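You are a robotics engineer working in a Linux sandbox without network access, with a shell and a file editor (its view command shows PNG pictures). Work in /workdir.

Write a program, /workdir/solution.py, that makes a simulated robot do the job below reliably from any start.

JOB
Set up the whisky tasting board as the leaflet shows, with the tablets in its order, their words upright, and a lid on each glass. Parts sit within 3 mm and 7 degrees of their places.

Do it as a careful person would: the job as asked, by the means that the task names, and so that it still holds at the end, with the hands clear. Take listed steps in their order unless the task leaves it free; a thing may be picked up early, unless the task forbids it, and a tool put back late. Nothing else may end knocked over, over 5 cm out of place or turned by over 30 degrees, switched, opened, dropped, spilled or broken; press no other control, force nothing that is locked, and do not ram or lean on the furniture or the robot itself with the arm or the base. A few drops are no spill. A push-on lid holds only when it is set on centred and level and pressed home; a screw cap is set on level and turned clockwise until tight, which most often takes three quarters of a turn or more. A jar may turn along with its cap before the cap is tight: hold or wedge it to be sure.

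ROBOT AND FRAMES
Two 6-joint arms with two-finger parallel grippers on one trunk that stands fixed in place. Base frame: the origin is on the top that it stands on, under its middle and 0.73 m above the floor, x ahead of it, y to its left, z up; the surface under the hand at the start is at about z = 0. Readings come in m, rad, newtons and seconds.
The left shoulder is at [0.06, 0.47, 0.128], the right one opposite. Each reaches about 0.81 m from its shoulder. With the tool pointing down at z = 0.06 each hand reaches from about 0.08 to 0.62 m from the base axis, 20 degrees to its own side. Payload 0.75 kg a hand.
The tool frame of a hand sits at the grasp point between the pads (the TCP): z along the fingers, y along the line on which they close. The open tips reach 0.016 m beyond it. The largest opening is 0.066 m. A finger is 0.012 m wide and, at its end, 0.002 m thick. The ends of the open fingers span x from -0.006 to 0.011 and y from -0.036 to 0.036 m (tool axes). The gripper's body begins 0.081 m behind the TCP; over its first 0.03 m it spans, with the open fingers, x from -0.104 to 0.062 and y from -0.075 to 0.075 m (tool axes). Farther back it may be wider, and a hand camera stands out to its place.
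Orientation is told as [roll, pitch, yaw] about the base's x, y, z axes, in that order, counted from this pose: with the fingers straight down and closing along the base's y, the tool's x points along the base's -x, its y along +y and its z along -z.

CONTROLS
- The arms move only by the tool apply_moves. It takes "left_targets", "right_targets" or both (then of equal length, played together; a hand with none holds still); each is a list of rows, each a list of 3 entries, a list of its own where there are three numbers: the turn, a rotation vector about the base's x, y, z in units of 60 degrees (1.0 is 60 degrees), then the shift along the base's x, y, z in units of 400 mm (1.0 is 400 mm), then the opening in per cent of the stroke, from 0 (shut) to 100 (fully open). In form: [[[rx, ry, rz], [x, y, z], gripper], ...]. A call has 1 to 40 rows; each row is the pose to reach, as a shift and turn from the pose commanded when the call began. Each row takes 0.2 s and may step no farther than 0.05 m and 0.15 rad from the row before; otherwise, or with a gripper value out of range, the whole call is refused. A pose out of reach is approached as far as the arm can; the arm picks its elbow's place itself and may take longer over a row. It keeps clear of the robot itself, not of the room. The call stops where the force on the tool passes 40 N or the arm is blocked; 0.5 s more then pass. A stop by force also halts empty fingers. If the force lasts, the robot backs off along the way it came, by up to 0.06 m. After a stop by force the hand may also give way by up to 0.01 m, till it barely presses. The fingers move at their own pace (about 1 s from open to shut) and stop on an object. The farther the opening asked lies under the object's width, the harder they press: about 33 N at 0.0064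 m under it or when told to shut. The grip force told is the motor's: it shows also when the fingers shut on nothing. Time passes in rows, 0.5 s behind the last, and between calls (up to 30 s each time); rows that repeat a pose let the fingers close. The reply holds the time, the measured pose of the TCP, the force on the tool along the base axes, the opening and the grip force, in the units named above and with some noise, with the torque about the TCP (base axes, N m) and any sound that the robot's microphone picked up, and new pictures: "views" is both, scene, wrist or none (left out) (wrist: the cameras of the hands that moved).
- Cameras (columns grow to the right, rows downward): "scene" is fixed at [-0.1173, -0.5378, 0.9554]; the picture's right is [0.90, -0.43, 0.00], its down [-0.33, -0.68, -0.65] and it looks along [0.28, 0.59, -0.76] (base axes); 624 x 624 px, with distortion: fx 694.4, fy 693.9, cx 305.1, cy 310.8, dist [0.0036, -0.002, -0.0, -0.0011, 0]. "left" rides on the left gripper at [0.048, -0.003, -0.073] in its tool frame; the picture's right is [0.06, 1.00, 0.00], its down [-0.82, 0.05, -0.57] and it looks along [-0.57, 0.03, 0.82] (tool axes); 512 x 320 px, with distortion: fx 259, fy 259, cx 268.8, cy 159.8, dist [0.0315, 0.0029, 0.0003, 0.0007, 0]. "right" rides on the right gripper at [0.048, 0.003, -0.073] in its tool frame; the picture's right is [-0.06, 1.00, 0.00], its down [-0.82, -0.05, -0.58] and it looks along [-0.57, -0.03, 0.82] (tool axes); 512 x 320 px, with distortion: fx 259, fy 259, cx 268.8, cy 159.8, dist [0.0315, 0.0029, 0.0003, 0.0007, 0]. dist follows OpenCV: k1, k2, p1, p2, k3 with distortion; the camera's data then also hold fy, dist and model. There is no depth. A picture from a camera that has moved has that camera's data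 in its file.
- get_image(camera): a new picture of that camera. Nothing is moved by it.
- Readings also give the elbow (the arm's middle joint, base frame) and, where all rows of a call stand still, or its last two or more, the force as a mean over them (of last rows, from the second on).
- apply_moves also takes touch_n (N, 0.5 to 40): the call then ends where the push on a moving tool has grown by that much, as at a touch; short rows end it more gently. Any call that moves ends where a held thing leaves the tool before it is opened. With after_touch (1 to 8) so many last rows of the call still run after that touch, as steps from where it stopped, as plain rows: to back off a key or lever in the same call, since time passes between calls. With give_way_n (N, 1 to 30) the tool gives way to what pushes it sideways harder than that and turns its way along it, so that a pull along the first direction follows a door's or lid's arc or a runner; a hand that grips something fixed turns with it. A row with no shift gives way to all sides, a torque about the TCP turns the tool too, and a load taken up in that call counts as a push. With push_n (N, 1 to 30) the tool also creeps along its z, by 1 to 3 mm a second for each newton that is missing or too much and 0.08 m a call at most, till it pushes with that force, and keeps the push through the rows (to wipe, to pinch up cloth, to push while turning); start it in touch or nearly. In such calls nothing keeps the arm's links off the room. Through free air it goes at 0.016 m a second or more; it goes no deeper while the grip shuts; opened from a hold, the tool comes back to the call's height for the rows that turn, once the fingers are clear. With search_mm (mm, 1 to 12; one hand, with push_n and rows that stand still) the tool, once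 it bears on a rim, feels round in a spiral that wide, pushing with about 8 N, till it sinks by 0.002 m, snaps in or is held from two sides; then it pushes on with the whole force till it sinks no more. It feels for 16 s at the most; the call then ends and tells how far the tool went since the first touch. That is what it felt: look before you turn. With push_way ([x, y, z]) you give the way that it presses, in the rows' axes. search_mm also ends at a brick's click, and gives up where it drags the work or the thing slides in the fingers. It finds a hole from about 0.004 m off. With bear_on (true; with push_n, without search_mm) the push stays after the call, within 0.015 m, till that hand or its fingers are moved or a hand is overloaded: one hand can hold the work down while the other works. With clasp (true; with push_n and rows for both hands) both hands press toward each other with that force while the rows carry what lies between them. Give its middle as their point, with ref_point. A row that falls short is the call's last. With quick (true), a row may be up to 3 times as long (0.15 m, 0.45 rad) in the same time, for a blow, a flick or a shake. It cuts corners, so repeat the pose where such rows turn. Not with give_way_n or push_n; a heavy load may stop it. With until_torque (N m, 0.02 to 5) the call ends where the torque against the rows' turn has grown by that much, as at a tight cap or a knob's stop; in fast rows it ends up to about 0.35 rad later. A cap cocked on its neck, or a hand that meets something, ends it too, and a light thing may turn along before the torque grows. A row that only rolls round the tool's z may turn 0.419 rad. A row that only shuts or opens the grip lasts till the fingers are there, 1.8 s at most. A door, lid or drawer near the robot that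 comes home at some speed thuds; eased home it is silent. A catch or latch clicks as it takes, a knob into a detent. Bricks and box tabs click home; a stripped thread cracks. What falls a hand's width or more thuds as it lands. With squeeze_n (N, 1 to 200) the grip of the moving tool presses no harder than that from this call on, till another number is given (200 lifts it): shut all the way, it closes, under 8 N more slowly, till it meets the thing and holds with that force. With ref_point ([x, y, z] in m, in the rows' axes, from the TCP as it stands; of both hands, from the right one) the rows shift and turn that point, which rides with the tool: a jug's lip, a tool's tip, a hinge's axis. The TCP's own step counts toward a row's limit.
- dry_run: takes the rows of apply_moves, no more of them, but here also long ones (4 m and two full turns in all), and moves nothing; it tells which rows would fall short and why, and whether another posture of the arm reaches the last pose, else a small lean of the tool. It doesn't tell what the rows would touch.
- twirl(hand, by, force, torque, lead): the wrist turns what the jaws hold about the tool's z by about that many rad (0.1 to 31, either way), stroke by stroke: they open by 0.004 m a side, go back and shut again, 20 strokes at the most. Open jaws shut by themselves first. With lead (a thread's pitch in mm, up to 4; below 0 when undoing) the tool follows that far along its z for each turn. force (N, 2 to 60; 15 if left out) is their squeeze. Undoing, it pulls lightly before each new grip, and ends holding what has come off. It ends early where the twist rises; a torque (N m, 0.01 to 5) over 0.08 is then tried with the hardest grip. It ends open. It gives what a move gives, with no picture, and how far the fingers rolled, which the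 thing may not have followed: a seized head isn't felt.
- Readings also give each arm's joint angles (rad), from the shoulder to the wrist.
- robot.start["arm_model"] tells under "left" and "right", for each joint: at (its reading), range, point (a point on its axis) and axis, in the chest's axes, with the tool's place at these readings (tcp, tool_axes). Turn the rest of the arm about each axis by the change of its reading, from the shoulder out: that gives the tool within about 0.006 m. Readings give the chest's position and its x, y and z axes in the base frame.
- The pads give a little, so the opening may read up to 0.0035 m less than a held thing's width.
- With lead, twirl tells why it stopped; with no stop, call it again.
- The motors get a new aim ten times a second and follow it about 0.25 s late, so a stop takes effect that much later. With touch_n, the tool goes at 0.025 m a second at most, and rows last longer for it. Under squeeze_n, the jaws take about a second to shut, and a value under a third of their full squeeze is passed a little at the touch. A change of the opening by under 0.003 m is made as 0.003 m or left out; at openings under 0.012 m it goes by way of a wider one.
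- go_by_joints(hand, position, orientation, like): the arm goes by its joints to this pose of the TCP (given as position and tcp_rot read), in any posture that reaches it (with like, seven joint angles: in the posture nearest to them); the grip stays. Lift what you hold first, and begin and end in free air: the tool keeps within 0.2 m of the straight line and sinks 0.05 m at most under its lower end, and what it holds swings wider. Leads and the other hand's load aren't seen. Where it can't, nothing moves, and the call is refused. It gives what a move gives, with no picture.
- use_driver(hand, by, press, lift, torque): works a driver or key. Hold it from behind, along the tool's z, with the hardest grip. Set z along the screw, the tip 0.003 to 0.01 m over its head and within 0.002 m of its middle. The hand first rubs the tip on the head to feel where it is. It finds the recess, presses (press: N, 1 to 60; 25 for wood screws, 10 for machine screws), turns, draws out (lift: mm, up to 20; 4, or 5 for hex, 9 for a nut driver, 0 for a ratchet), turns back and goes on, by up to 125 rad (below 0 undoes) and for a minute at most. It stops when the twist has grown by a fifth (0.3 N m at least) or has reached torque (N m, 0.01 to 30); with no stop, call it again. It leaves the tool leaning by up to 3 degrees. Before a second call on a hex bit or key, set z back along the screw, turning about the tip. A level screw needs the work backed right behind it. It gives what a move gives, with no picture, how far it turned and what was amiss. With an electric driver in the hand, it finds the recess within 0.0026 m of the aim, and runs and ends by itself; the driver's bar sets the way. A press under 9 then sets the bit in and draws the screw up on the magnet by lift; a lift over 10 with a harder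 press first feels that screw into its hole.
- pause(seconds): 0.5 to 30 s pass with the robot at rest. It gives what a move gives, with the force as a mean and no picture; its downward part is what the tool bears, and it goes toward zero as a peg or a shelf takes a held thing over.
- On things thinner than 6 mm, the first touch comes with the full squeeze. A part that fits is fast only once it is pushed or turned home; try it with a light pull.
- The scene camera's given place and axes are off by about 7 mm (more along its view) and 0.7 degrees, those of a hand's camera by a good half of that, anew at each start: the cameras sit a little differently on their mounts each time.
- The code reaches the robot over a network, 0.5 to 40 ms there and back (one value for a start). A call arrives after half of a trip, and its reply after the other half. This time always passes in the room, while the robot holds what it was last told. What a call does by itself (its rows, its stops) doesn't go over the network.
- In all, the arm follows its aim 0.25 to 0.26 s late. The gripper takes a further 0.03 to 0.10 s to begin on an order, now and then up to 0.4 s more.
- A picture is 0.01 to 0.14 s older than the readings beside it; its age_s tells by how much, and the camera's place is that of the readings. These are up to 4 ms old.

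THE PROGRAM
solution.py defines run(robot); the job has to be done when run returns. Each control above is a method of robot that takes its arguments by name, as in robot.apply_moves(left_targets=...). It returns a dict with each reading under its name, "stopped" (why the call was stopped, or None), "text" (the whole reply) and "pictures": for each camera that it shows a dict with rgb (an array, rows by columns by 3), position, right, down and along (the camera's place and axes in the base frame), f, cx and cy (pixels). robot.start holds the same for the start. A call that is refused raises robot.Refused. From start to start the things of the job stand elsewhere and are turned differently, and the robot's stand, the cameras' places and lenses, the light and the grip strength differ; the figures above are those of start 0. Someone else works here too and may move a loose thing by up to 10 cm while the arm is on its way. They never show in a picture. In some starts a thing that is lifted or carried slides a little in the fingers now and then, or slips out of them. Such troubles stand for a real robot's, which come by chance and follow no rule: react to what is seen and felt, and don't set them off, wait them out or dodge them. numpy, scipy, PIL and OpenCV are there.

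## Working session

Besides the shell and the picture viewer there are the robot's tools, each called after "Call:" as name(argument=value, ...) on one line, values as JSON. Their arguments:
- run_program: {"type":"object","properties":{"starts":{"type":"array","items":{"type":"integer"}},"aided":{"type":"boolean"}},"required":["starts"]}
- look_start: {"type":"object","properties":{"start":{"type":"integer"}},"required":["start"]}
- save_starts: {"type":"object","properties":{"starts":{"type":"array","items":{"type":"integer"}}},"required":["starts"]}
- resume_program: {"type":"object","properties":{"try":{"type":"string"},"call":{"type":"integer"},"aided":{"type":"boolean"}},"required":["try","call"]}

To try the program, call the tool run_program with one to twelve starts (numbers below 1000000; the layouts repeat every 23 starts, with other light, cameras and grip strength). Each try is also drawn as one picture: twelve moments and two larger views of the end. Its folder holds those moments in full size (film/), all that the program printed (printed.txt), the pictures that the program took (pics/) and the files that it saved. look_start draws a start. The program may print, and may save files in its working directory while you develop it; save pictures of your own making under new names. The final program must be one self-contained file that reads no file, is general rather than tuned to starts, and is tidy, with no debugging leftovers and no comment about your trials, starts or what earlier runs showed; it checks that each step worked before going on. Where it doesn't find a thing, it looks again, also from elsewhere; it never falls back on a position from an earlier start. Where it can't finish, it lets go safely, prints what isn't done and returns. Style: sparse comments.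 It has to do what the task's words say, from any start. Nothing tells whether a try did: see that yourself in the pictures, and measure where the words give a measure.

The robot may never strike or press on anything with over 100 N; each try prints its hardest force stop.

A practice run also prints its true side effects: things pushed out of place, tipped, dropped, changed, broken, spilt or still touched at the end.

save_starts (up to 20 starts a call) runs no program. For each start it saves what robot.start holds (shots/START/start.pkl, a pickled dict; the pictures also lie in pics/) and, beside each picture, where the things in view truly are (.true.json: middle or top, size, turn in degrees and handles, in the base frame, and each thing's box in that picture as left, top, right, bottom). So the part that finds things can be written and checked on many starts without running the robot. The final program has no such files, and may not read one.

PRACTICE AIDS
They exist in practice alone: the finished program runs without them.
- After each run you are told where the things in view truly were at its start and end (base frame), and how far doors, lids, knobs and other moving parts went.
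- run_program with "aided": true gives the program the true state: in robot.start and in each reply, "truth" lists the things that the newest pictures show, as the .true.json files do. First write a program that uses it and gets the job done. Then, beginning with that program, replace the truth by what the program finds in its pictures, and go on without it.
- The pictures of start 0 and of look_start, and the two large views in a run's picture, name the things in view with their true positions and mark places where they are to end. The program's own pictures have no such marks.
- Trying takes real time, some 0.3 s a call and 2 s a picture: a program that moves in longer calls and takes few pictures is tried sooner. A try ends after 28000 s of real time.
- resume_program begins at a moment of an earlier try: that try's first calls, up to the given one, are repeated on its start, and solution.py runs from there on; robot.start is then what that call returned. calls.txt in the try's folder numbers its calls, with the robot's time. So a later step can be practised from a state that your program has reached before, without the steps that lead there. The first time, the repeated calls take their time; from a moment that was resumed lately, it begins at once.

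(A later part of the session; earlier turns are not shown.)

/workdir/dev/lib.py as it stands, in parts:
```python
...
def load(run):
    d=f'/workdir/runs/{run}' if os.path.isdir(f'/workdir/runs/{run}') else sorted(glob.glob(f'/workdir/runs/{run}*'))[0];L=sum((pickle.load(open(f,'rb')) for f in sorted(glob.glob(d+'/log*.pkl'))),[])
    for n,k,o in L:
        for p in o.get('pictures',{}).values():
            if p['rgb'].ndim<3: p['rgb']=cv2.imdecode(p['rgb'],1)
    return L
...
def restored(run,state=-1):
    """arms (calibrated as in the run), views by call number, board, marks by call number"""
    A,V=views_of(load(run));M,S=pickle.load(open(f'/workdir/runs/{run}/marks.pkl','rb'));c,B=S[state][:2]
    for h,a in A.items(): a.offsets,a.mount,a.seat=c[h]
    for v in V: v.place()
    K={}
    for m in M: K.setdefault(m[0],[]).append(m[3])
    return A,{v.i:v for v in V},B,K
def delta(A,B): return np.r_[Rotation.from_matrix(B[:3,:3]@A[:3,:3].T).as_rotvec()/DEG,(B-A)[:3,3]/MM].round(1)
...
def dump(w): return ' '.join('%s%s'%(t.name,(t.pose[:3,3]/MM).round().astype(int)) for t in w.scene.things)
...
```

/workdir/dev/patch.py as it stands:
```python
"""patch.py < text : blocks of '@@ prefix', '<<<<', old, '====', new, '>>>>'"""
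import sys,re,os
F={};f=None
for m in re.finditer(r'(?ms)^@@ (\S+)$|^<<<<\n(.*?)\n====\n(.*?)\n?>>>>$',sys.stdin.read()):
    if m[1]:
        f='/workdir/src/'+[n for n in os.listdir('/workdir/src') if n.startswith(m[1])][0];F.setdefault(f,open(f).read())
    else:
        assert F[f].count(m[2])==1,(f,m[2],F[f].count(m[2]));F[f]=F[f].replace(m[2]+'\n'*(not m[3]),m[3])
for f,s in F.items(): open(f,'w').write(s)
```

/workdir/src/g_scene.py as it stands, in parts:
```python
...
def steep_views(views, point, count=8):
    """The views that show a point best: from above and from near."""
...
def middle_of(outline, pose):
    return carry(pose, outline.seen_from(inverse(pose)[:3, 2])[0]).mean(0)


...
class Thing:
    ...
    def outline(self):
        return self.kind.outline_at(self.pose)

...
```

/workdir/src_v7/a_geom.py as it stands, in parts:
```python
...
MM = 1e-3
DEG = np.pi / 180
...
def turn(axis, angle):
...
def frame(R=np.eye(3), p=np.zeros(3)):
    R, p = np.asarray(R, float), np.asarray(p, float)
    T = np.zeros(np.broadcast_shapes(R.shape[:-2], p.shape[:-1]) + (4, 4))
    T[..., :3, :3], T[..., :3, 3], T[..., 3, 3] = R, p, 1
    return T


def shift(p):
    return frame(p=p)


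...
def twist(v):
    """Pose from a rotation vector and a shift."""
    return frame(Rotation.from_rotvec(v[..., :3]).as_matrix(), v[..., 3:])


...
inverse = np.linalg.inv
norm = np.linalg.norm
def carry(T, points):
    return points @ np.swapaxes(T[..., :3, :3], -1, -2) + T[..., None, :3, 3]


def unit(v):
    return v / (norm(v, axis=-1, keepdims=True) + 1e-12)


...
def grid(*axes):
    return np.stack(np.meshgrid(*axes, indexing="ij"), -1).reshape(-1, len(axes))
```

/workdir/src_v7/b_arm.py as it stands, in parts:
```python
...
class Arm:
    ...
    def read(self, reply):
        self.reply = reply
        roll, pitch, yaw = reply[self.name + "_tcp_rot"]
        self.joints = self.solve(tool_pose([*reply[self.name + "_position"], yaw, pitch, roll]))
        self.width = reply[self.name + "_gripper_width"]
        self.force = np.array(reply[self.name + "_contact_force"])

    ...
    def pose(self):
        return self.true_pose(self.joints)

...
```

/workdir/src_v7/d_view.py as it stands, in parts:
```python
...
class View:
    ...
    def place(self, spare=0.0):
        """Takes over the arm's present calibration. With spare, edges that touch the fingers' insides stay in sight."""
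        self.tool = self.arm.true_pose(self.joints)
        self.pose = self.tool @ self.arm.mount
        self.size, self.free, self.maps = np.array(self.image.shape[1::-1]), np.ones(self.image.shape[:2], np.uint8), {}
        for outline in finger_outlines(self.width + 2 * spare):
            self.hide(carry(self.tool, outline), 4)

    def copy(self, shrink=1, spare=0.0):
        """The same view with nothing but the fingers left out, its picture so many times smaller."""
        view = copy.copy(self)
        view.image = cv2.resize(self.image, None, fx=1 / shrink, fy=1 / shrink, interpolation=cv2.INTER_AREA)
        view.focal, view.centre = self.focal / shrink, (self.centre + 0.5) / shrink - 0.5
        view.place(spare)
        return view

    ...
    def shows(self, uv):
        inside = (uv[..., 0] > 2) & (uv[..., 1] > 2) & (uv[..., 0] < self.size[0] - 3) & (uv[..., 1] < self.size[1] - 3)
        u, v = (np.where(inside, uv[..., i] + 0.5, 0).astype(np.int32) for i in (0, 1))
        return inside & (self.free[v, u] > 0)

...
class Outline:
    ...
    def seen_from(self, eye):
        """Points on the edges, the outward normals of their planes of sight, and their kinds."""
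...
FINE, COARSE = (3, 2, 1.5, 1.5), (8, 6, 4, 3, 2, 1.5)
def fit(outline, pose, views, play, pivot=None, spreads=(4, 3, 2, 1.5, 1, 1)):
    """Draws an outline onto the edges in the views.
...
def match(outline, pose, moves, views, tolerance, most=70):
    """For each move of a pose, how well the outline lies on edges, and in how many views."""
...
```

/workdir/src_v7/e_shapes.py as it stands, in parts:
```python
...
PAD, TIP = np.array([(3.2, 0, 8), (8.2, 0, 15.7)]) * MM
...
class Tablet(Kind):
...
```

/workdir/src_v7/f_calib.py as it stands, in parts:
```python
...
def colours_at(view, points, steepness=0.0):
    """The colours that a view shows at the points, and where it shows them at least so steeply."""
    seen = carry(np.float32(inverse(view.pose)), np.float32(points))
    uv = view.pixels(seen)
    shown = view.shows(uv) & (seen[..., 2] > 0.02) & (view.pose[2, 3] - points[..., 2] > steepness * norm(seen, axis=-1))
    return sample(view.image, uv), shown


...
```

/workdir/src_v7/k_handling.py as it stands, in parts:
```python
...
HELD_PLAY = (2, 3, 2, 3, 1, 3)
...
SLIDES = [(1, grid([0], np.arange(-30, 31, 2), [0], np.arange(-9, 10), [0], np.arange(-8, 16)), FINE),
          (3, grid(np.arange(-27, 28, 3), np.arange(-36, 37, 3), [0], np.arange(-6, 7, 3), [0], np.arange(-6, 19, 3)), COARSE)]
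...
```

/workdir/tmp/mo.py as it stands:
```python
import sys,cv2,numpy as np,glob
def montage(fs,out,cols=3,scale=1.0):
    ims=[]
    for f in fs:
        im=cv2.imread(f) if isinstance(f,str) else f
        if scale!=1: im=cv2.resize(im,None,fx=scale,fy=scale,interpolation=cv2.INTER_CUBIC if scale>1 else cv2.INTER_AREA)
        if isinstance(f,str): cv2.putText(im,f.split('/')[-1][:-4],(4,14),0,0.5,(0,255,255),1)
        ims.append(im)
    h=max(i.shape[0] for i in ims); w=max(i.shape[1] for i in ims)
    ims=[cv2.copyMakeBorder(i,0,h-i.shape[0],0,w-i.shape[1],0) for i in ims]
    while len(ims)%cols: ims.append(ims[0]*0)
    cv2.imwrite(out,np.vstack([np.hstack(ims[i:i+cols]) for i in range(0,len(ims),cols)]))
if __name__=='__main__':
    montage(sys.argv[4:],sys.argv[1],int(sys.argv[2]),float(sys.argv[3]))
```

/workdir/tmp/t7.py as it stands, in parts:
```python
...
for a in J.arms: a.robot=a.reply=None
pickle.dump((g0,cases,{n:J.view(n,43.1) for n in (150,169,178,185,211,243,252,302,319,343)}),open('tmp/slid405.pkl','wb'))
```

View /workdir/tmp/a.png

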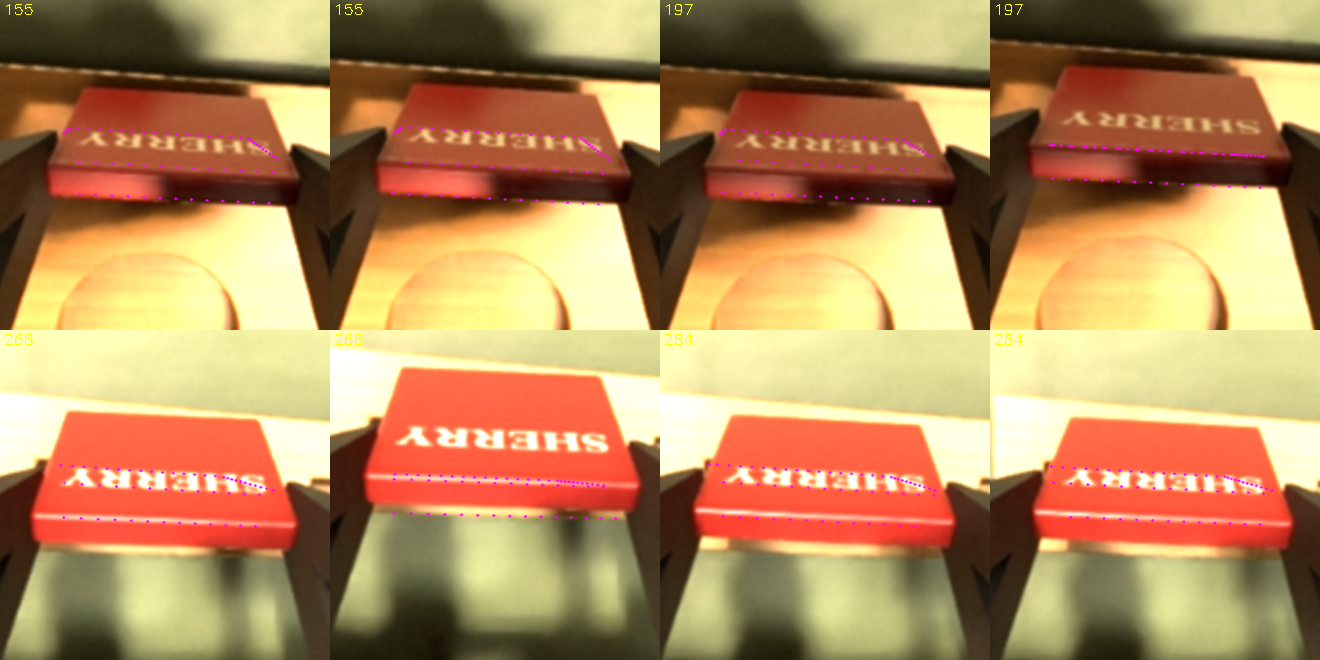

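```bash
cd /workdir && cat > tmp/heldset.py <<'E'
exec(open('/workdir/dev/lib.py').read())
out=[]
for run in sorted(os.path.basename(d) for r in('027','028','030','031') for d in glob.glob(f'runs/{r}*')):
    A,V,B,K=restored(run);seen=Counter()
    for l in open(f'runs/{run}/notes.txt').read().splitlines():
        w=l.split()
        if w[1:2]==['MOVE']: k=0
        if w[1:3]==['in','hand'] and w[4]=='tablet':
            k+=1
            if k>3: continue
            v=V[int(w[0])];v.o=None;v.maps={};v.arm.robot=v.arm.reply=None;v.image=v.image.astype(np.float16);v.free=None
            out.append((run,v.i,w[3],v,K[v.i][0]))
print(len(out));pickle.dump(out,open('tmp/heldtabs.pkl','wb'))
E
python3 tmp/heldset.py; python3 dev/patch.py <<'E'
@@ g_
<<<<
def find_word(tint, pose, views):
    """Turns a tablet in its plane till its word is where it shows: above the middle, dark on yellow and else light."""
    def clarity(pose):
        total, weights = 0.0, 1e-4
        for view in steep_views(views, middle_of(Tablet.side_outline, pose)):
            facing = unit((inverse(pose) @ view.pose)[:3, 3])[1]
            rows = grid((24, 26, 31, 33, 38, 39), [3 * np.sign(facing)], range(-12, 13, 2))[:, ::-1].reshape(3, -1, 3) * MM
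            colours, shown = colours_at(view, carry(pose, rows))
            weight = shown.all() * facing ** 4
            total, weights = total + weight * np.log(colours.mean((1, 2)) + 15) @ [-1, 2, -1], weights + weight
        return total / weights * (-1 if tint == "yellow" else 1) + 0.05 * pose[2, 2]

    middle = shift(Z * Tablet.height / 2)
    return max(pose @ middle @ frame(turn(1, np.arange(4) * np.pi / 2)) @ inverse(middle), key=clarity)
====
def word_clarity(tint, pose, views):
    """How clearly the word shows where a tablet in this pose bears it: above the middle, dark on yellow and else light."""
    total, weights = 0.0, 0.004
    for view in views:
        facing = unit((inverse(pose) @ view.pose)[:3, 3])[1]
        rows = grid((24, 26, 31, 33, 38, 39), [3 * np.sign(facing)], range(-12, 13))[:, ::-1].reshape(3, -1, 3) * MM
        colours, shown = colours_at(view, carry(pose, rows), -1)
        weight = shown.all() * facing ** 4
        total, weights = total + weight * np.log(colours.mean((1, 2)) + 15) @ [-1, 2, -1], weights + weight
    return total / weights * (-1 if tint == "yellow" else 1)


def find_word(tint, pose, views):
    """Turns a tablet in its plane till its word is where it shows."""
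    near, middle = steep_views(views, middle_of(Tablet.side_outline, pose)), shift(Z * Tablet.height / 2)
    poses = pose @ middle @ frame(turn(1, np.arange(4) * np.pi / 2)) @ inverse(middle)
    return max(poses, key=lambda pose: word_clarity(tint, pose, near) + 0.05 * pose[2, 2])
>>>>
E
cat > tmp/t8.py <<'E'
exec(open('/workdir/dev/lib.py').read())
D=pickle.load(open('tmp/heldtabs.pkl','rb'));R={}
for run,i,tint,v,P in D:
    v.image=np.float32(v.image);v.place(3*MM);f=fit(Tablet.in_hand,P,[v],HELD_PLAY,v.tool@shift(PAD),(1.5,1.5))
    c=word_clarity(tint,P,[v]);R.setdefault(tint,[]).append((c,f.closeness))
    if c<.12 or f.closeness<.7: print(run,i,tint,round(c,2),round(f.closeness,2),round(unit((inverse(P)@v.pose)[:3,3])[1],2))
for t,r in R.items(): print(t,np.percentile(r,[0,5,25,50,75,100],axis=0).T)
E
python3 tmp/t8.py
```

```text
258
027_start244 163 blue 0.02 0.83 -0.14
027_start244 165 blue 0.06 0.78 -0.14
027_start244 170 blue 0.07 0.81 -0.14
028_start309 88 yellow 0.06 0.9 -0.23
028_start309 94 yellow 0.12 0.88 -0.23
028_start321 88 yellow 0.03 0.92 -0.2
028_start321 90 yellow 0.08 0.87 -0.2
028_start321 95 yellow 0.07 0.9 -0.2
030_start2 156 yellow 0.1 0.95 0.19
030_start2 158 yellow 0.07 0.91 0.19
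030_start2 162 yellow 0.06 0.91 0.19
030_start3 140 yellow 0.03 0.85 0.44
030_start5 183 yellow 0.1 0.81 -0.22
030_start5 191 yellow 0.11 0.93 -0.23
030_start7 124 yellow 0.01 0.83 -0.16
030_start7 126 yellow 0.04 0.92 -0.17
030_start7 131 yellow 0.04 0.92 -0.18
yellow [[0.01 0.05 0.2  0.27 0.31 1.49]
 [0.73 0.78 0.85 0.89 0.92 0.96]]
red [[0.21 0.5  0.55 0.59 0.66 0.8 ]
 [0.76 0.78 0.84 0.9  0.94 0.96]]
blue [[0.02 0.19 0.36 0.62 0.75 1.76]
 [0.74 0.77 0.83 0.9  0.94 0.97]]
```

```bash
cd /workdir && cat > tmp/t9.py <<'E'
exec(open('/workdir/dev/lib.py').read())
def fh(outline,pose,view,tint,cap,size):
    view = view.copy(spare=3 * MM)
    pivot = view.tool @ shift(PAD)
    points = outline.seen_from((inverse(pose) @ view.pose)[:3, 3])[0]
    fits = [fit(outline, pose, [view], HELD_PLAY, pivot, spreads) for spreads in ((1.5, 1.5, 1.5), FINE)]
    def merit(found,cap=cap):
        moved = norm(carry(found.pose - pose, points), axis=1).mean()
        return found.closeness * min(found.count / (0.85 * fits[0].count + 1), 1) - min(0.025 * moved / MM, 0.15)+np.clip(word_clarity(tint,found.pose,[view]),0,cap)
    for shrink, steps, spreads in SLIDES:
        moves = pivot @ twist(steps * np.repeat([DEG, MM], 3)) @ inverse(pivot)
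        total, sight = match(outline, pose, moves, [view.copy(shrink, 3 * MM)], 2)
        scores = total / (sight + 0.1 * shrink - 0.05)
        for _ in range(size + 2 * shrink):
            pick = scores.argmax()
            scores[norm((steps - steps[pick]) * [0.5, 0.5, 0, 1, 0, 1], axis=1) < 2.5 + shrink / 2] = 0
            fits.append(fit(outline, moves[pick] @ pose, [view], HELD_PLAY, pivot, spreads))
        best = max(fits, key=merit)
        if best.closeness > 0.6: break
    return [max(F,key=lambda f:merit(f,c)).pose for F in (fits[:10],fits) for c in (0,.15,.3)],[f.pose for f in fits]
D=pickle.load(open('tmp/heldtabs.pkl','rb'))[int(sys.argv[1])::2];rng=np.random.default_rng(int(sys.argv[1]));R=[]
g0,cases,V=pickle.load(open('tmp/slid405.pkl','rb'))
D+=[('405',v.i,'red',v,v.tool@shift([0,0,.009])@g0) for v in [c[0] for c in cases[:3]]+[V[150],V[169],V[178]]]
for run,i,tint,v,P in D:
    v.image=np.float32(v.image);v.place(3*MM);pv=v.tool@shift(PAD)
    for k in range(2):
        s=np.array([0,rng.normal()*7*k,0,rng.normal()*2.5*k,0,-rng.uniform(4,12)])
        out,allf=fh(Tablet.in_hand,pv@twist(s*np.repeat([DEG,MM],3))@inverse(pv)@P,v,tint,.3,14)
        err=lambda T:norm(carry(T-P,np.array([[0,0,0],[0,0,.044]])),axis=1).max()>3*MM
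        R.append([err(T) for T in out]+[all(map(err,allf))])
        if R[-1][-2] or run=='405': print(run,i,tint,s,np.int8(R[-1]),delta(P,out[-1]))
    v.image=None
print(len(R),np.sum(R,0))
E
(python3 tmp/t9.py 0 > tmp/o0 & python3 tmp/t9.py 1 > tmp/o1; wait); cat tmp/o0 tmp/o1
```

```text
027_start200 97 yellow [ 0.    0.    0.    0.    0.   -8.35] [0 0 1 0 0 1 0] [ 1.4  7.4 -0.4 -2.2  0.9 -3.8]
027_start225 90 yellow [ 0.   -0.    0.   -0.    0.   -5.08] [1 1 1 1 1 1 0] [-0.   1.   0.   1.7 -0.8  5.9]
027_start225 90 yellow [ 0.    3.79  0.    0.54  0.   -6.48] [1 1 1 1 1 1 0] [-0.   1.2  0.1  1.9 -0.9  6.6]
027_start225 195 blue [  0.    0.    0.    0.    0.  -10.3] [1 1 1 1 1 1 0] [ 0.3  1.2 -0.1  2.  -1.   6.9]
027_start225 195 blue [ 0.   -8.46  0.   -0.01  0.   -4.47] [1 1 1 1 1 1 0] [ 0.2  0.9 -0.1  1.6 -0.8  5.6]
027_start227 90 yellow [ 0.   -0.    0.   -0.    0.   -4.73] [1 1 1 1 1 1 0] [ 0.7  2.1 -0.2 -0.1  0.   2.7]
027_start227 90 yellow [ 0.   -3.47  0.    0.82  0.   -9.38] [1 1 1 1 1 1 0] [ 0.8  2.1 -0.2 -0.2  0.   2.6]
027_start227 177 blue [  0.    -0.     0.     0.     0.   -10.06] [0 0 0 1 1 1 0] [ 0.5  0.9 -0.2  1.2 -1.4  6.4]
027_start244 89 yellow [ 0.   -0.    0.   -0.    0.   -9.69] [1 1 1 1 1 1 0] [ 0.2  1.3 -0.1  2.3  0.8  7. ]
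027_start244 89 yellow [ 0.    4.41  0.    1.45  0.   -9.83] [1 1 1 1 1 1 0] [ 0.3  1.3 -0.1  2.3  0.8  7. ]
027_start244 165 blue [ 0.    0.    0.    0.    0.   -6.13] [1 0 0 1 1 1 0] [ 0.2  0.5  0.1  0.7 -1.8  7.3]
028_start311 157 blue [ 0.    0.    0.   -0.    0.   -9.57] [1 0 0 1 1 1 0] [-1.4 -3.  -0.7  3.  -1.3 -1.1]
030_start2 184 yellow [ 0.    0.    0.    0.    0.   -5.59] [1 0 0 1 1 1 0] [ 1.2  1.9 -0.2  1.7  0.9  6. ]
030_start2 184 yellow [ 0.   -0.71  0.   -0.87  0.   -8.85] [1 1 1 1 1 1 0] [0.3 2.  0.1 1.7 1.  5.8]
030_start2 222 red [ 0.   -0.    0.    0.    0.   -8.05] [1 0 0 1 1 1 0] [-0.4 -4.6  0.5  1.  -0.  -2.4]
030_start2 222 red [ 0.    5.51  0.   -3.24  0.   -4.6 ] [1 0 0 1 1 1 0] [-0.5 -4.6  0.5  1.1 -0.  -2.3]
030_start2 258 red [ 0.   -0.    0.    0.    0.   -4.54] [1 1 1 1 1 1 0] [-0.7 -3.9 -0.1  0.8 -0.1 -2.4]
030_start2 258 red [ 0.    2.32  0.   -2.01  0.   -7.19] [1 1 1 1 1 1 0] [-0.6 -3.9 -0.1  0.8 -0.1 -2.5]
030_start2 299 blue [ 0.   -6.01  0.   -0.48  0.   -6.84] [1 1 1 1 1 1 0] [ 1.3  5.4 -1.  -1.5  0.3  3.6]
030_start3 302 red [  0.    -1.66   0.     1.85   0.   -10.24] [0 0 0 1 1 1 0] [ 2.3  0.5 -0.4  0.4 -2.1  5.2]
030_start3 310 red [ 0.    0.    0.    0.    0.   -8.06] [1 1 1 1 1 1 0] [-0.4 -4.3  0.2  1.2 -0.1 -2.8]
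030_start3 310 red [ 0.   10.14  0.    1.57  0.   -5.18] [1 0 0 1 1 1 0] [-0.4 -4.3  0.2  1.2 -0.1 -2.8]
030_start5 183 yellow [  0.     0.     0.    -0.     0.   -11.12] [1 1 1 1 1 1 0] [-1.3 -1.  -0.2 -0.1  2.5  7.4]
030_start5 183 yellow [ 0.    2.43  0.   -0.26  0.   -9.77] [1 1 1 1 1 1 0] [-1.3 -1.1 -0.2 -0.1  2.5  7.4]
030_start5 263 red [ 0.   -0.    0.    0.    0.   -9.67] [1 1 1 1 1 1 0] [-1.  -3.2  0.4  1.1 -0.2 -5.3]
030_start5 263 red [ 0.   -9.55  0.   -0.58  0.   -9.99] [1 1 1 1 1 1 0] [-0.4 -5.8 -0.1  1.7 -0.1 -3.7]
030_start5 353 blue [  0.    10.9    0.     4.53   0.   -10.05] [0 0 0 1 1 1 0] [-0.1  2.2  0.1  1.9  1.   5.5]
030_start7 194 red [  0.    -0.     0.     0.     0.   -11.76] [1 1 1 1 1 1 0] [ 0.4  1.8 -0.3  1.5 -0.9  4.2]
030_start7 259 blue [  0.    0.    0.    0.    0.  -11.6] [1 1 1 1 1 1 0] [ 0.6  2.1 -0.4  1.5 -0.9  4.3]
030_start7 259 blue [ 0.   -2.49  0.    1.87  0.   -4.22] [1 1 1 1 1 1 0] [ 0.7  2.  -0.4  1.4 -0.8  4.1]
031_start10 170 blue [ 0.   -4.24  0.    3.44  0.   -5.59] [1 1 1 1 1 1 0] [ 0.9  3.  -0.8  1.8 -0.8  3.7]
031_start18 91 yellow [  0.   -13.06   0.    -2.69   0.    -7.73] [1 1 1 1 1 1 1] [ -1.9  17.6   0.4 -10.1  -1.3   8.8]
031_start18 268 blue [ 0.    0.    0.   -0.    0.   -5.06] [1 0 0 1 1 1 0] [ 0.5  1.1 -0.1  1.2 -0.8  4.4]
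031_start8 92 yellow [  0.     0.     0.    -0.     0.   -11.35] [0 0 0 1 1 1 0] [ 0.8 32.2 -1.3 -7.8  0.7 19.8]
405 147 red [ 0.    0.    0.   -0.    0.   -6.81] [1 1 1 1 1 1 0] [-2.2 -5.4  1.1  2.4 -1.2 -3.1]
405 147 red [  0.     3.72   0.     1.85   0.   -11.81] [1 0 0 1 0 0 0] [-0.1  0.7 -0.  -0.1 -0.5 -0. ]
405 155 red [ 0.   -0.    0.    0.    0.   -9.26] [0 0 0 0 0 0 0] [-0.1  0.1  0.   0.1 -0.5 -0.4]
405 155 red [ 0.   -8.51  0.    1.51  0.   -7.27] [1 0 0 1 0 0 0] [ 0.   0.2 -0.   0.1 -0.4 -0.2]
405 197 red [  0.    -0.     0.     0.     0.   -10.87] [1 0 0 1 0 0 0] [ 0.8  0.4  0.2 -0.2  0.1  0.1]
405 197 red [  0.   -12.13   0.    -2.89   0.    -9.5 ] [1 0 0 1 0 0 0] [ 1.1  1.  -0.4 -0.3  0.  -0.3]
405 150 red [ 0.   -0.    0.   -0.    0.   -7.04] [1 0 0 1 0 0 0] [-0.7  0.   0.2  0.  -0.6 -0.6]
405 150 red [ 0.   -4.18  0.   -1.73  0.   -9.22] [0 0 0 1 0 0 0] [-0.1  0.2  0.1  0.1 -0.3  0.2]
405 169 red [  0.     0.     0.     0.     0.   -11.94] [0 0 0 1 0 0 0] [-0.   0.   0.5 -0.4 -0.4 -1.6]
405 169 red [ 0.    1.67  0.    1.97  0.   -6.67] [0 0 0 0 0 0 0] [ 0.2  0.9 -0.2 -0.5 -0.6 -2.1]
405 178 red [ 0.   -0.    0.   -0.    0.   -7.51] [0 0 0 0 0 0 0] [ 0.9  1.  -0.2 -0.2 -0.  -0.7]
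405 178 red [ 0.    0.71  0.   -1.84  0.   -7.4 ] [0 0 0 0 0 0 0] [ 0.8  1.  -0.2 -0.2 -0.  -0.7]
270 [41 24 25 49 35 35  1]
027_start225 94 yellow [  0.    -2.64   0.     5.11   0.   -11.34] [1 1 1 1 1 1 0] [ 0.2  1.2  0.   1.9 -0.9  7. ]
027_start225 199 blue [ 0.   -0.    0.    0.    0.   -9.47] [1 1 1 1 1 1 0] [ 0.1  1.1  0.1  1.7 -0.9  6.3]
027_start225 199 blue [  0.     2.25   0.    -2.05   0.   -10.42] [1 1 1 1 1 1 0] [ 0.1  1.2  0.   1.7 -0.9  6.5]
027_start227 127 red [ 0.   -6.88  0.   -2.77  0.   -6.26] [1 0 0 1 1 1 0] [ 0.7 -4.  -0.2  0.9  0.2 -2.5]
027_start244 96 yellow [  0.   -0.    0.    0.    0.  -10.6] [1 1 1 1 1 1 0] [-1.6 -4.7  0.3  2.4 -0.7 -1.9]
027_start244 96 yellow [ 0.   -4.48  0.   -0.    0.   -6.53] [1 1 1 1 1 1 0] [-1.7 -4.9  0.3  2.3 -0.7 -2.4]
027_start244 163 blue [ 0.   -0.    0.   -0.    0.   -7.04] [1 1 1 1 1 1 0] [-0.1 -0.9 -0.2 -1.4  2.   9. ]
027_start244 163 blue [ 0.   -9.98  0.    0.83  0.   -7.45] [1 1 1 1 1 1 1] [ -0.1 -10.3  -0.3   6.2  -0.1   7.8]
027_start244 170 blue [  0.     0.     0.    -0.     0.   -10.48] [1 0 0 1 1 1 0] [ 0.   0.4  0.   0.7 -1.5  6.3]
027_start244 170 blue [ 0.    8.53  0.    0.96  0.   -5.57] [1 1 1 1 1 1 0] [-3.1 -9.9 -0.1  5.4 -1.6  5.1]
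028_start302 160 blue [  0.   -14.96   0.    -0.     0.    -9.55] [1 1 1 1 1 1 1] [-0.7  6.6 -0.3 -1.6 -0.4 -7.1]
028_start306 88 yellow [  0.   -10.88   0.     0.42   0.    -4.21] [0 0 0 1 1 1 0] [-0.4 -1.5 -0.2 -1.4  0.5  3.6]
028_start309 94 yellow [ 0.   -0.    0.   -0.    0.   -4.27] [0 0 0 1 1 1 0] [-0.1 -0.6  0.2 -0.6  0.6  2.9]
028_start309 94 yellow [ 0.   -2.48  0.    0.81  0.   -5.25] [1 1 1 1 1 1 0] [ 0.  -0.6  0.1 -0.6  0.6  2.8]
030_start2 193 yellow [ 0.  -0.   0.  -0.   0.  -6.3] [0 0 0 1 1 1 0] [ 1.1  1.8 -0.2  1.4 -1.3  6. ]
030_start2 193 yellow [ 0.   12.85  0.    0.13  0.   -9.71] [1 1 1 1 1 1 0] [0.3 2.3 0.1 2.2 1.5 7.3]
030_start2 264 red [  0.     0.     0.    -0.     0.   -11.11] [1 1 1 1 1 1 0] [-0.9 -7.1 -0.4  3.3 -0.  -2.2]
030_start2 264 red [ 0.    1.01  0.    1.09  0.   -4.78] [1 1 1 1 1 1 0] [-1.1 -7.1 -0.3  3.2 -0.1 -2.3]
030_start3 444 blue [ 0.    1.68  0.   -1.83  0.   -7.97] [1 0 0 1 1 1 0] [ 0.1  2.1 -0.3  2.2 -1.3  5.9]
030_start5 256 red [ 0.    0.    0.    0.    0.   -6.95] [0 0 0 1 1 1 0] [-0.4 -3.2 -0.   0.4 -0.1 -2.6]
030_start5 256 red [  0.    -5.98   0.     1.76   0.   -10.89] [1 1 1 1 1 1 0] [ 0.8  1.7 -0.4  1.5 -1.2  4.4]
030_start5 327 blue [ 0.   -0.    0.    0.    0.   -7.46] [0 0 0 1 1 1 0] [-0.8  0.1  0.6 -1.3  1.7  5.2]
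030_start5 327 blue [  0.     0.08   0.    -3.52   0.   -10.08] [0 0 0 1 1 1 0] [-0.9  0.2  0.6 -1.3  1.7  5.2]
030_start5 359 blue [ 0.    0.    0.   -0.    0.   -7.56] [1 1 1 1 1 1 0] [-0.4  9.3  0.8 -2.5  0.2  6.3]
030_start5 359 blue [ 0.   -5.92  0.    1.19  0.   -5.74] [1 1 1 1 1 1 0] [-0.4  9.4  0.8 -2.5  0.2  6.4]
030_start7 124 yellow [ 0.    0.    0.    0.    0.   -8.11] [0 0 1 0 1 1 0] [-0.   4.8  0.8 -5.9 -0.3  2.5]
030_start7 124 yellow [ 0.   -2.3   0.    4.23  0.   -7.81] [0 0 0 1 1 1 0] [  0.5 -12.4   0.1   0.6   0.1   9.8]
030_start7 257 blue [ 0.   -2.83  0.   -1.41  0.   -5.95] [1 0 0 1 1 1 0] [ 0.4  1.4 -1.1  1.4  0.7  4.2]
030_start7 270 blue [ 0.  -0.   0.   0.   0.  -6.9] [1 1 1 1 1 1 0] [-0.2  7.3 -0.1 -0.3 -0.1  7.6]
030_start7 270 blue [ 0.   -1.68  0.   -5.3   0.   -5.06] [1 1 1 1 1 1 0] [ 0.4 -8.2 -0.2  3.1  0.5 -3.8]
031_start18 99 yellow [ 0.    0.    0.   -0.    0.   -4.29] [1 1 1 1 1 1 0] [-0.2 -0.9  0.1 -1.1  0.9 -4.5]
031_start18 99 yellow [ 0.   -5.12  0.   -3.43  0.   -6.67] [0 0 1 1 0 1 0] [-0.2 -0.9  0.  -1.   0.8 -4.3]
031_start18 130 red [  0.   -24.84   0.    -5.     0.    -6.38] [1 1 1 1 1 1 1] [ 0.1 16.   0.9 -8.   0.3 -2.5]
031_start18 266 blue [  0.   -16.16   0.     5.05   0.    -7.69] [1 1 1 1 1 1 1] [-0.7 -2.5 -0.3 -2.1  2.   9. ]
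031_start18 275 blue [ 0.    0.    0.    0.    0.   -7.13] [1 1 1 1 1 1 0] [ 0.3  1.2 -0.2  1.1 -0.8  4.6]
031_start8 96 yellow [ 0.    0.    0.   -0.    0.   -7.21] [0 0 0 1 1 1 0] [-0.8 -2.4 -0.5 -1.8  1.2  5.5]
031_start8 96 yellow [ 0.   -8.34  0.    1.12  0.   -4.57] [1 1 1 1 1 1 0] [-0.7 -2.3 -0.4 -1.7  1.1  5.2]
405 147 red [ 0.   0.   0.  -0.   0.  -7.7] [1 1 1 1 1 1 0] [-1.3  2.3  0.5  1.6  0.7  5.4]
405 147 red [ 0.   -0.51  0.   -4.44  0.   -7.17] [1 0 0 1 0 0 0] [-0.1  0.7 -0.1 -0.1 -0.5 -0.1]
405 155 red [ 0.   -0.    0.   -0.    0.   -9.75] [0 0 0 0 0 0 0] [-0.1  0.   0.   0.1 -0.5 -0.3]
405 155 red [  0.    -1.88   0.     3.71   0.   -11.57] [0 0 0 0 0 0 0] [-0.1  0.1  0.   0.1 -0.4 -0.3]
405 197 red [  0.    0.    0.   -0.    0.  -10.7] [0 0 0 0 0 0 0] [ 1.   1.  -0.4 -0.3 -0.  -0.4]
405 197 red [  0.   -10.75   0.     2.51   0.    -4.08] [0 0 0 1 1 0 0] [ 0.9  1.  -0.4 -0.3  0.   0.1]
405 150 red [  0.    0.    0.   -0.    0.  -11.1] [0 0 0 1 1 0 0] [-0.3  0.2  0.1  0.1 -0.4  0. ]
405 150 red [  0.     0.25   0.     3.42   0.   -11.47] [0 0 0 1 0 0 0] [-0.1  0.2  0.1  0.1 -0.3  0.2]
405 169 red [ 0.   -0.    0.    0.    0.   -4.43] [0 0 0 0 0 0 0] [ 0.2  0.9 -0.2 -0.5 -0.6 -2.2]
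405 169 red [  0.    -8.26   0.    -4.46   0.   -11.77] [0 0 0 1 1 1 0] [ 0.4  2.2 -0.1  0.2  1.1  4.5]
405 178 red [ 0.   -0.    0.   -0.    0.   -6.27] [0 0 0 0 0 0 0] [ 0.9  1.  -0.2 -0.2 -0.  -0.6]
405 178 red [  0.   -18.26   0.    -4.44   0.    -6.73] [1 0 0 1 0 0 0] [ 0.8  1.  -0.2 -0.2 -0.  -0.8]
270 [39 26 28 54 41 39  4]
```

```bash
cd /workdir && md5sum solution.py tmp/final_v7.py && wc -l solution.py src/*.py && ls runs | tail -15 && cat dev/pics.py && ls runs/032_start405 && ls runs/032_start405/pics | tail -30
```

```text
ff6c217a71fb85483b9124d14cfe2a31  solution.py
ff6c217a71fb85483b9124d14cfe2a31  tmp/final_v7.py
  2142 solution.py
   110 src/a_geom.py
   188 src/b_arm.py
   172 src/c_space.py
   273 src/d_view.py
   171 src/e_shapes.py
   133 src/f_calib.py
   333 src/g_scene.py
   102 src/h_motion.py
    62 src/i_plan.py
   196 src/j_lookout.py
   281 src/k_handling.py
   153 src/l_job.py
  4316 total
031_start18
031_start6
031_start8
032_start400
032_start401
032_start402
032_start403
032_start404
032_start405
032_start406
032_start407
032_start408
032_start409
032_start410
032_start411
"""pics.py RUN cols n n n"""
import sys,glob,cv2
sys.path.insert(0,'/workdir/tmp');from mo import montage
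I=[]
for n in sys.argv[3:]:
    im=cv2.imread(glob.glob(f'/workdir/runs/{sys.argv[1]}/pics/{int(n):03d}_*.png')[0]);cv2.putText(im,n,(3,14),0,.5,(0,255,255));I.append(im)
montage(I,'/workdir/tmp/a.png',int(sys.argv[2]))
calls.txt
film
film.png
pics
printed.txt
solution.py
938_right.json
938_right.png
941_right.json
941_right.png
944_right.json
944_right.png
950_right.json
950_right.png
957_right.json
957_right.png
960_right.json
960_right.png
963_left.json
963_left.png
967_left.json
967_left.png
970_left.json
970_left.png
972_left.json
972_left.png
976_left.json
976_left.png
988_left.json
988_left.png
991_left.json
991_left.png
995_right.json
995_right.png
999_right.json
999_right.png
```

```bash
cd /workdir && diff -r src src_v7; cat tmp/t9.py
```

```text
diff -r src/g_scene.py src_v7/g_scene.py
104,115d103
< def word_clarity(tint, pose, views):
<     """How clearly the word shows where a tablet in this pose bears it: above the middle, dark on yellow and else light."""
<     total, weights = 0.0, 0.004
<     for view in views:
<         facing = unit((inverse(pose) @ view.pose)[:3, 3])[1]
<         rows = grid((24, 26, 31, 33, 38, 39), [3 * np.sign(facing)], range(-12, 13))[:, ::-1].reshape(3, -1, 3) * MM
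<         colours, shown = colours_at(view, carry(pose, rows), -1)
<         weight = shown.all() * facing ** 4
<         total, weights = total + weight * np.log(colours.mean((1, 2)) + 15) @ [-1, 2, -1], weights + weight
<     return total / weights * (-1 if tint == "yellow" else 1)
< 
< 
117,120c105,117
<     """Turns a tablet in its plane till its word is where it shows."""
<     near, middle = steep_views(views, middle_of(Tablet.side_outline, pose)), shift(Z * Tablet.height / 2)
<     poses = pose @ middle @ frame(turn(1, np.arange(4) * np.pi / 2)) @ inverse(middle)
<     return max(poses, key=lambda pose: word_clarity(tint, pose, near) + 0.05 * pose[2, 2])
---
>     """Turns a tablet in its plane till its word is where it shows: above the middle, dark on yellow and else light."""
>     def clarity(pose):
>         total, weights = 0.0, 1e-4
>         for view in steep_views(views, middle_of(Tablet.side_outline, pose)):
>             facing = unit((inverse(pose) @ view.pose)[:3, 3])[1]
>             rows = grid((24, 26, 31, 33, 38, 39), [3 * np.sign(facing)], range(-12, 13, 2))[:, ::-1].reshape(3, -1, 3) * MM
>             colours, shown = colours_at(view, carry(pose, rows))
>             weight = shown.all() * facing ** 4
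>             total, weights = total + weight * np.log(colours.mean((1, 2)) + 15) @ [-1, 2, -1], weights + weight
>         return total / weights * (-1 if tint == "yellow" else 1) + 0.05 * pose[2, 2]
> 
>     middle = shift(Z * Tablet.height / 2)
>     return max(pose @ middle @ frame(turn(1, np.arange(4) * np.pi / 2)) @ inverse(middle), key=clarity)
diff -r src/j_lookout.py src_v7/j_lookout.py
114,115c114
<         fits = [fit(thing.outline, thing.pose, views, (0.3, 0.3, 3, 3, 3, 1), shift(thing.middle), spreads)
<                 for spreads in (FINE, COARSE)]
---
>         fits = [fit(thing.outline, thing.pose, views, (0.3, 0.3, 3, 3, 3, 1), shift(thing.middle), spreads) for spreads in (FINE, COARSE)]
exec(open('/workdir/dev/lib.py').read())
def fh(outline,pose,view,tint,cap,size):
    view = view.copy(spare=3 * MM)
    pivot = view.tool @ shift(PAD)
    points = outline.seen_from((inverse(pose) @ view.pose)[:3, 3])[0]
    fits = [fit(outline, pose, [view], HELD_PLAY, pivot, spreads) for spreads in ((1.5, 1.5, 1.5), FINE)]
    def merit(found,cap=cap):
        moved = norm(carry(found.pose - pose, points), axis=1).mean()
        return found.closeness * min(found.count / (0.85 * fits[0].count + 1), 1) - min(0.025 * moved / MM, 0.15)+np.clip(word_clarity(tint,found.pose,[view]),0,cap)
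    for shrink, steps, spreads in SLIDES:
        moves = pivot @ twist(steps * np.repeat([DEG, MM], 3)) @ inverse(pivot)
        total, sight = match(outline, pose, moves, [view.copy(shrink, 3 * MM)], 2)
        scores = total / (sight + 0.1 * shrink - 0.05)
        for _ in range(size + 2 * shrink):
            pick = scores.argmax()
            scores[norm((steps - steps[pick]) * [0.5, 0.5, 0, 1, 0, 1], axis=1) < 2.5 + shrink / 2] = 0
            fits.append(fit(outline, moves[pick] @ pose, [view], HELD_PLAY, pivot, spreads))
        best = max(fits, key=merit)
        if best.closeness > 0.6: break
    return [max(F,key=lambda f:merit(f,c)).pose for F in (fits[:10],fits) for c in (0,.15,.3)],[f.pose for f in fits]
D=pickle.load(open('tmp/heldtabs.pkl','rb'))[int(sys.argv[1])::2];rng=np.random.default_rng(int(sys.argv[1]));R=[]
g0,cases,V=pickle.load(open('tmp/slid405.pkl','rb'))
D+=[('405',v.i,'red',v,v.tool@shift([0,0,.009])@g0) for v in [c[0] for c in cases[:3]]+[V[150],V[169],V[178]]]
for run,i,tint,v,P in D:
    v.image=np.float32(v.image);v.place(3*MM);pv=v.tool@shift(PAD)
    for k in range(2):
        s=np.array([0,rng.normal()*7*k,0,rng.normal()*2.5*k,0,-rng.uniform(4,12)])
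        out,allf=fh(Tablet.in_hand,pv@twist(s*np.repeat([DEG,MM],3))@inverse(pv)@P,v,tint,.3,14)
        err=lambda T:norm(carry(T-P,np.array([[0,0,0],[0,0,.044]])),axis=1).max()>3*MM
        R.append([err(T) for T in out]+[all(map(err,allf))])
        if R[-1][-2] or run=='405': print(run,i,tint,s,np.int8(R[-1]),delta(P,out[-1]))
    v.image=None
print(len(R),np.sum(R,0))
```

```bash
cd /workdir && cat runs/032_start405/printed.txt | tail -40; ls runs/032_start405/pics | grep png | sort -n | tail -25 | tr '\n' ' '; ls runs/032_start405/pics | grep png | sort -n | awk -F_ '$1>=640 && $1<=700' | tr '\n' ' '; ls runs/032_start405/film
```

```text
Looking again, since the red tablet does not go home.
Looking again, since carrying was stopped: stopped in row 9 (right hand): the held thing left the tool; the commanded pose is now the measured one.
1019_right.png 1022_right.png 1025_left.png 1029_left.png 1032_left.png 1034_left.png 1038_left.png 1055_left.png 1058_left.png 1060_left.png 1068_left.png 1071_left.png 1074_left.png 1080_left.png 1091_left.png 1094_left.png 1099_left.png 1112_left.png 1115_left.png 1117_left.png 1119_left.png 1121_left.png 1123_left.png 1125_left.png 1127_left.png 647_left.png 649_left.png 659_left.png 662_left.png 664_left.png 669_left.png 684_left.png 686_left.png 693_left.png 696_left.png 698_left.png 00_0s.png
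01_40s.png
02_87s.png
03_137s.png
04_228s.png
05_314s.png
06_481s.png
07_686s.png
08_924s.png
09_1080s.png
10_1270s.png
11_1451s.png
```

View /workdir/runs/032_start405/film.png

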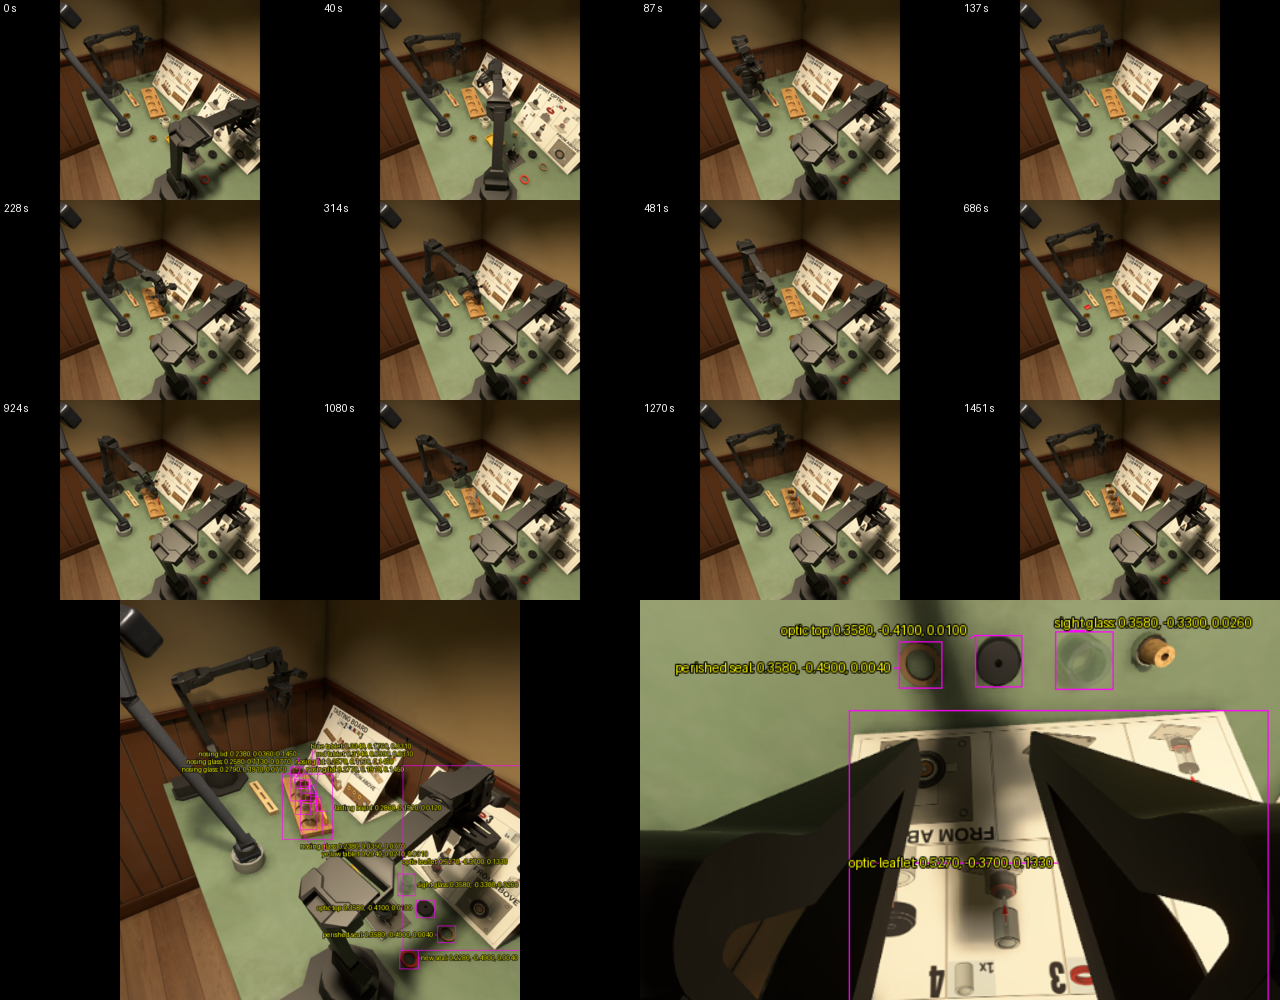

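```bash
cd /workdir && python3 dev/pics.py 032_start405 3 662 664 669 684 686 693 696 698 1115
```

```text
(no output)
```

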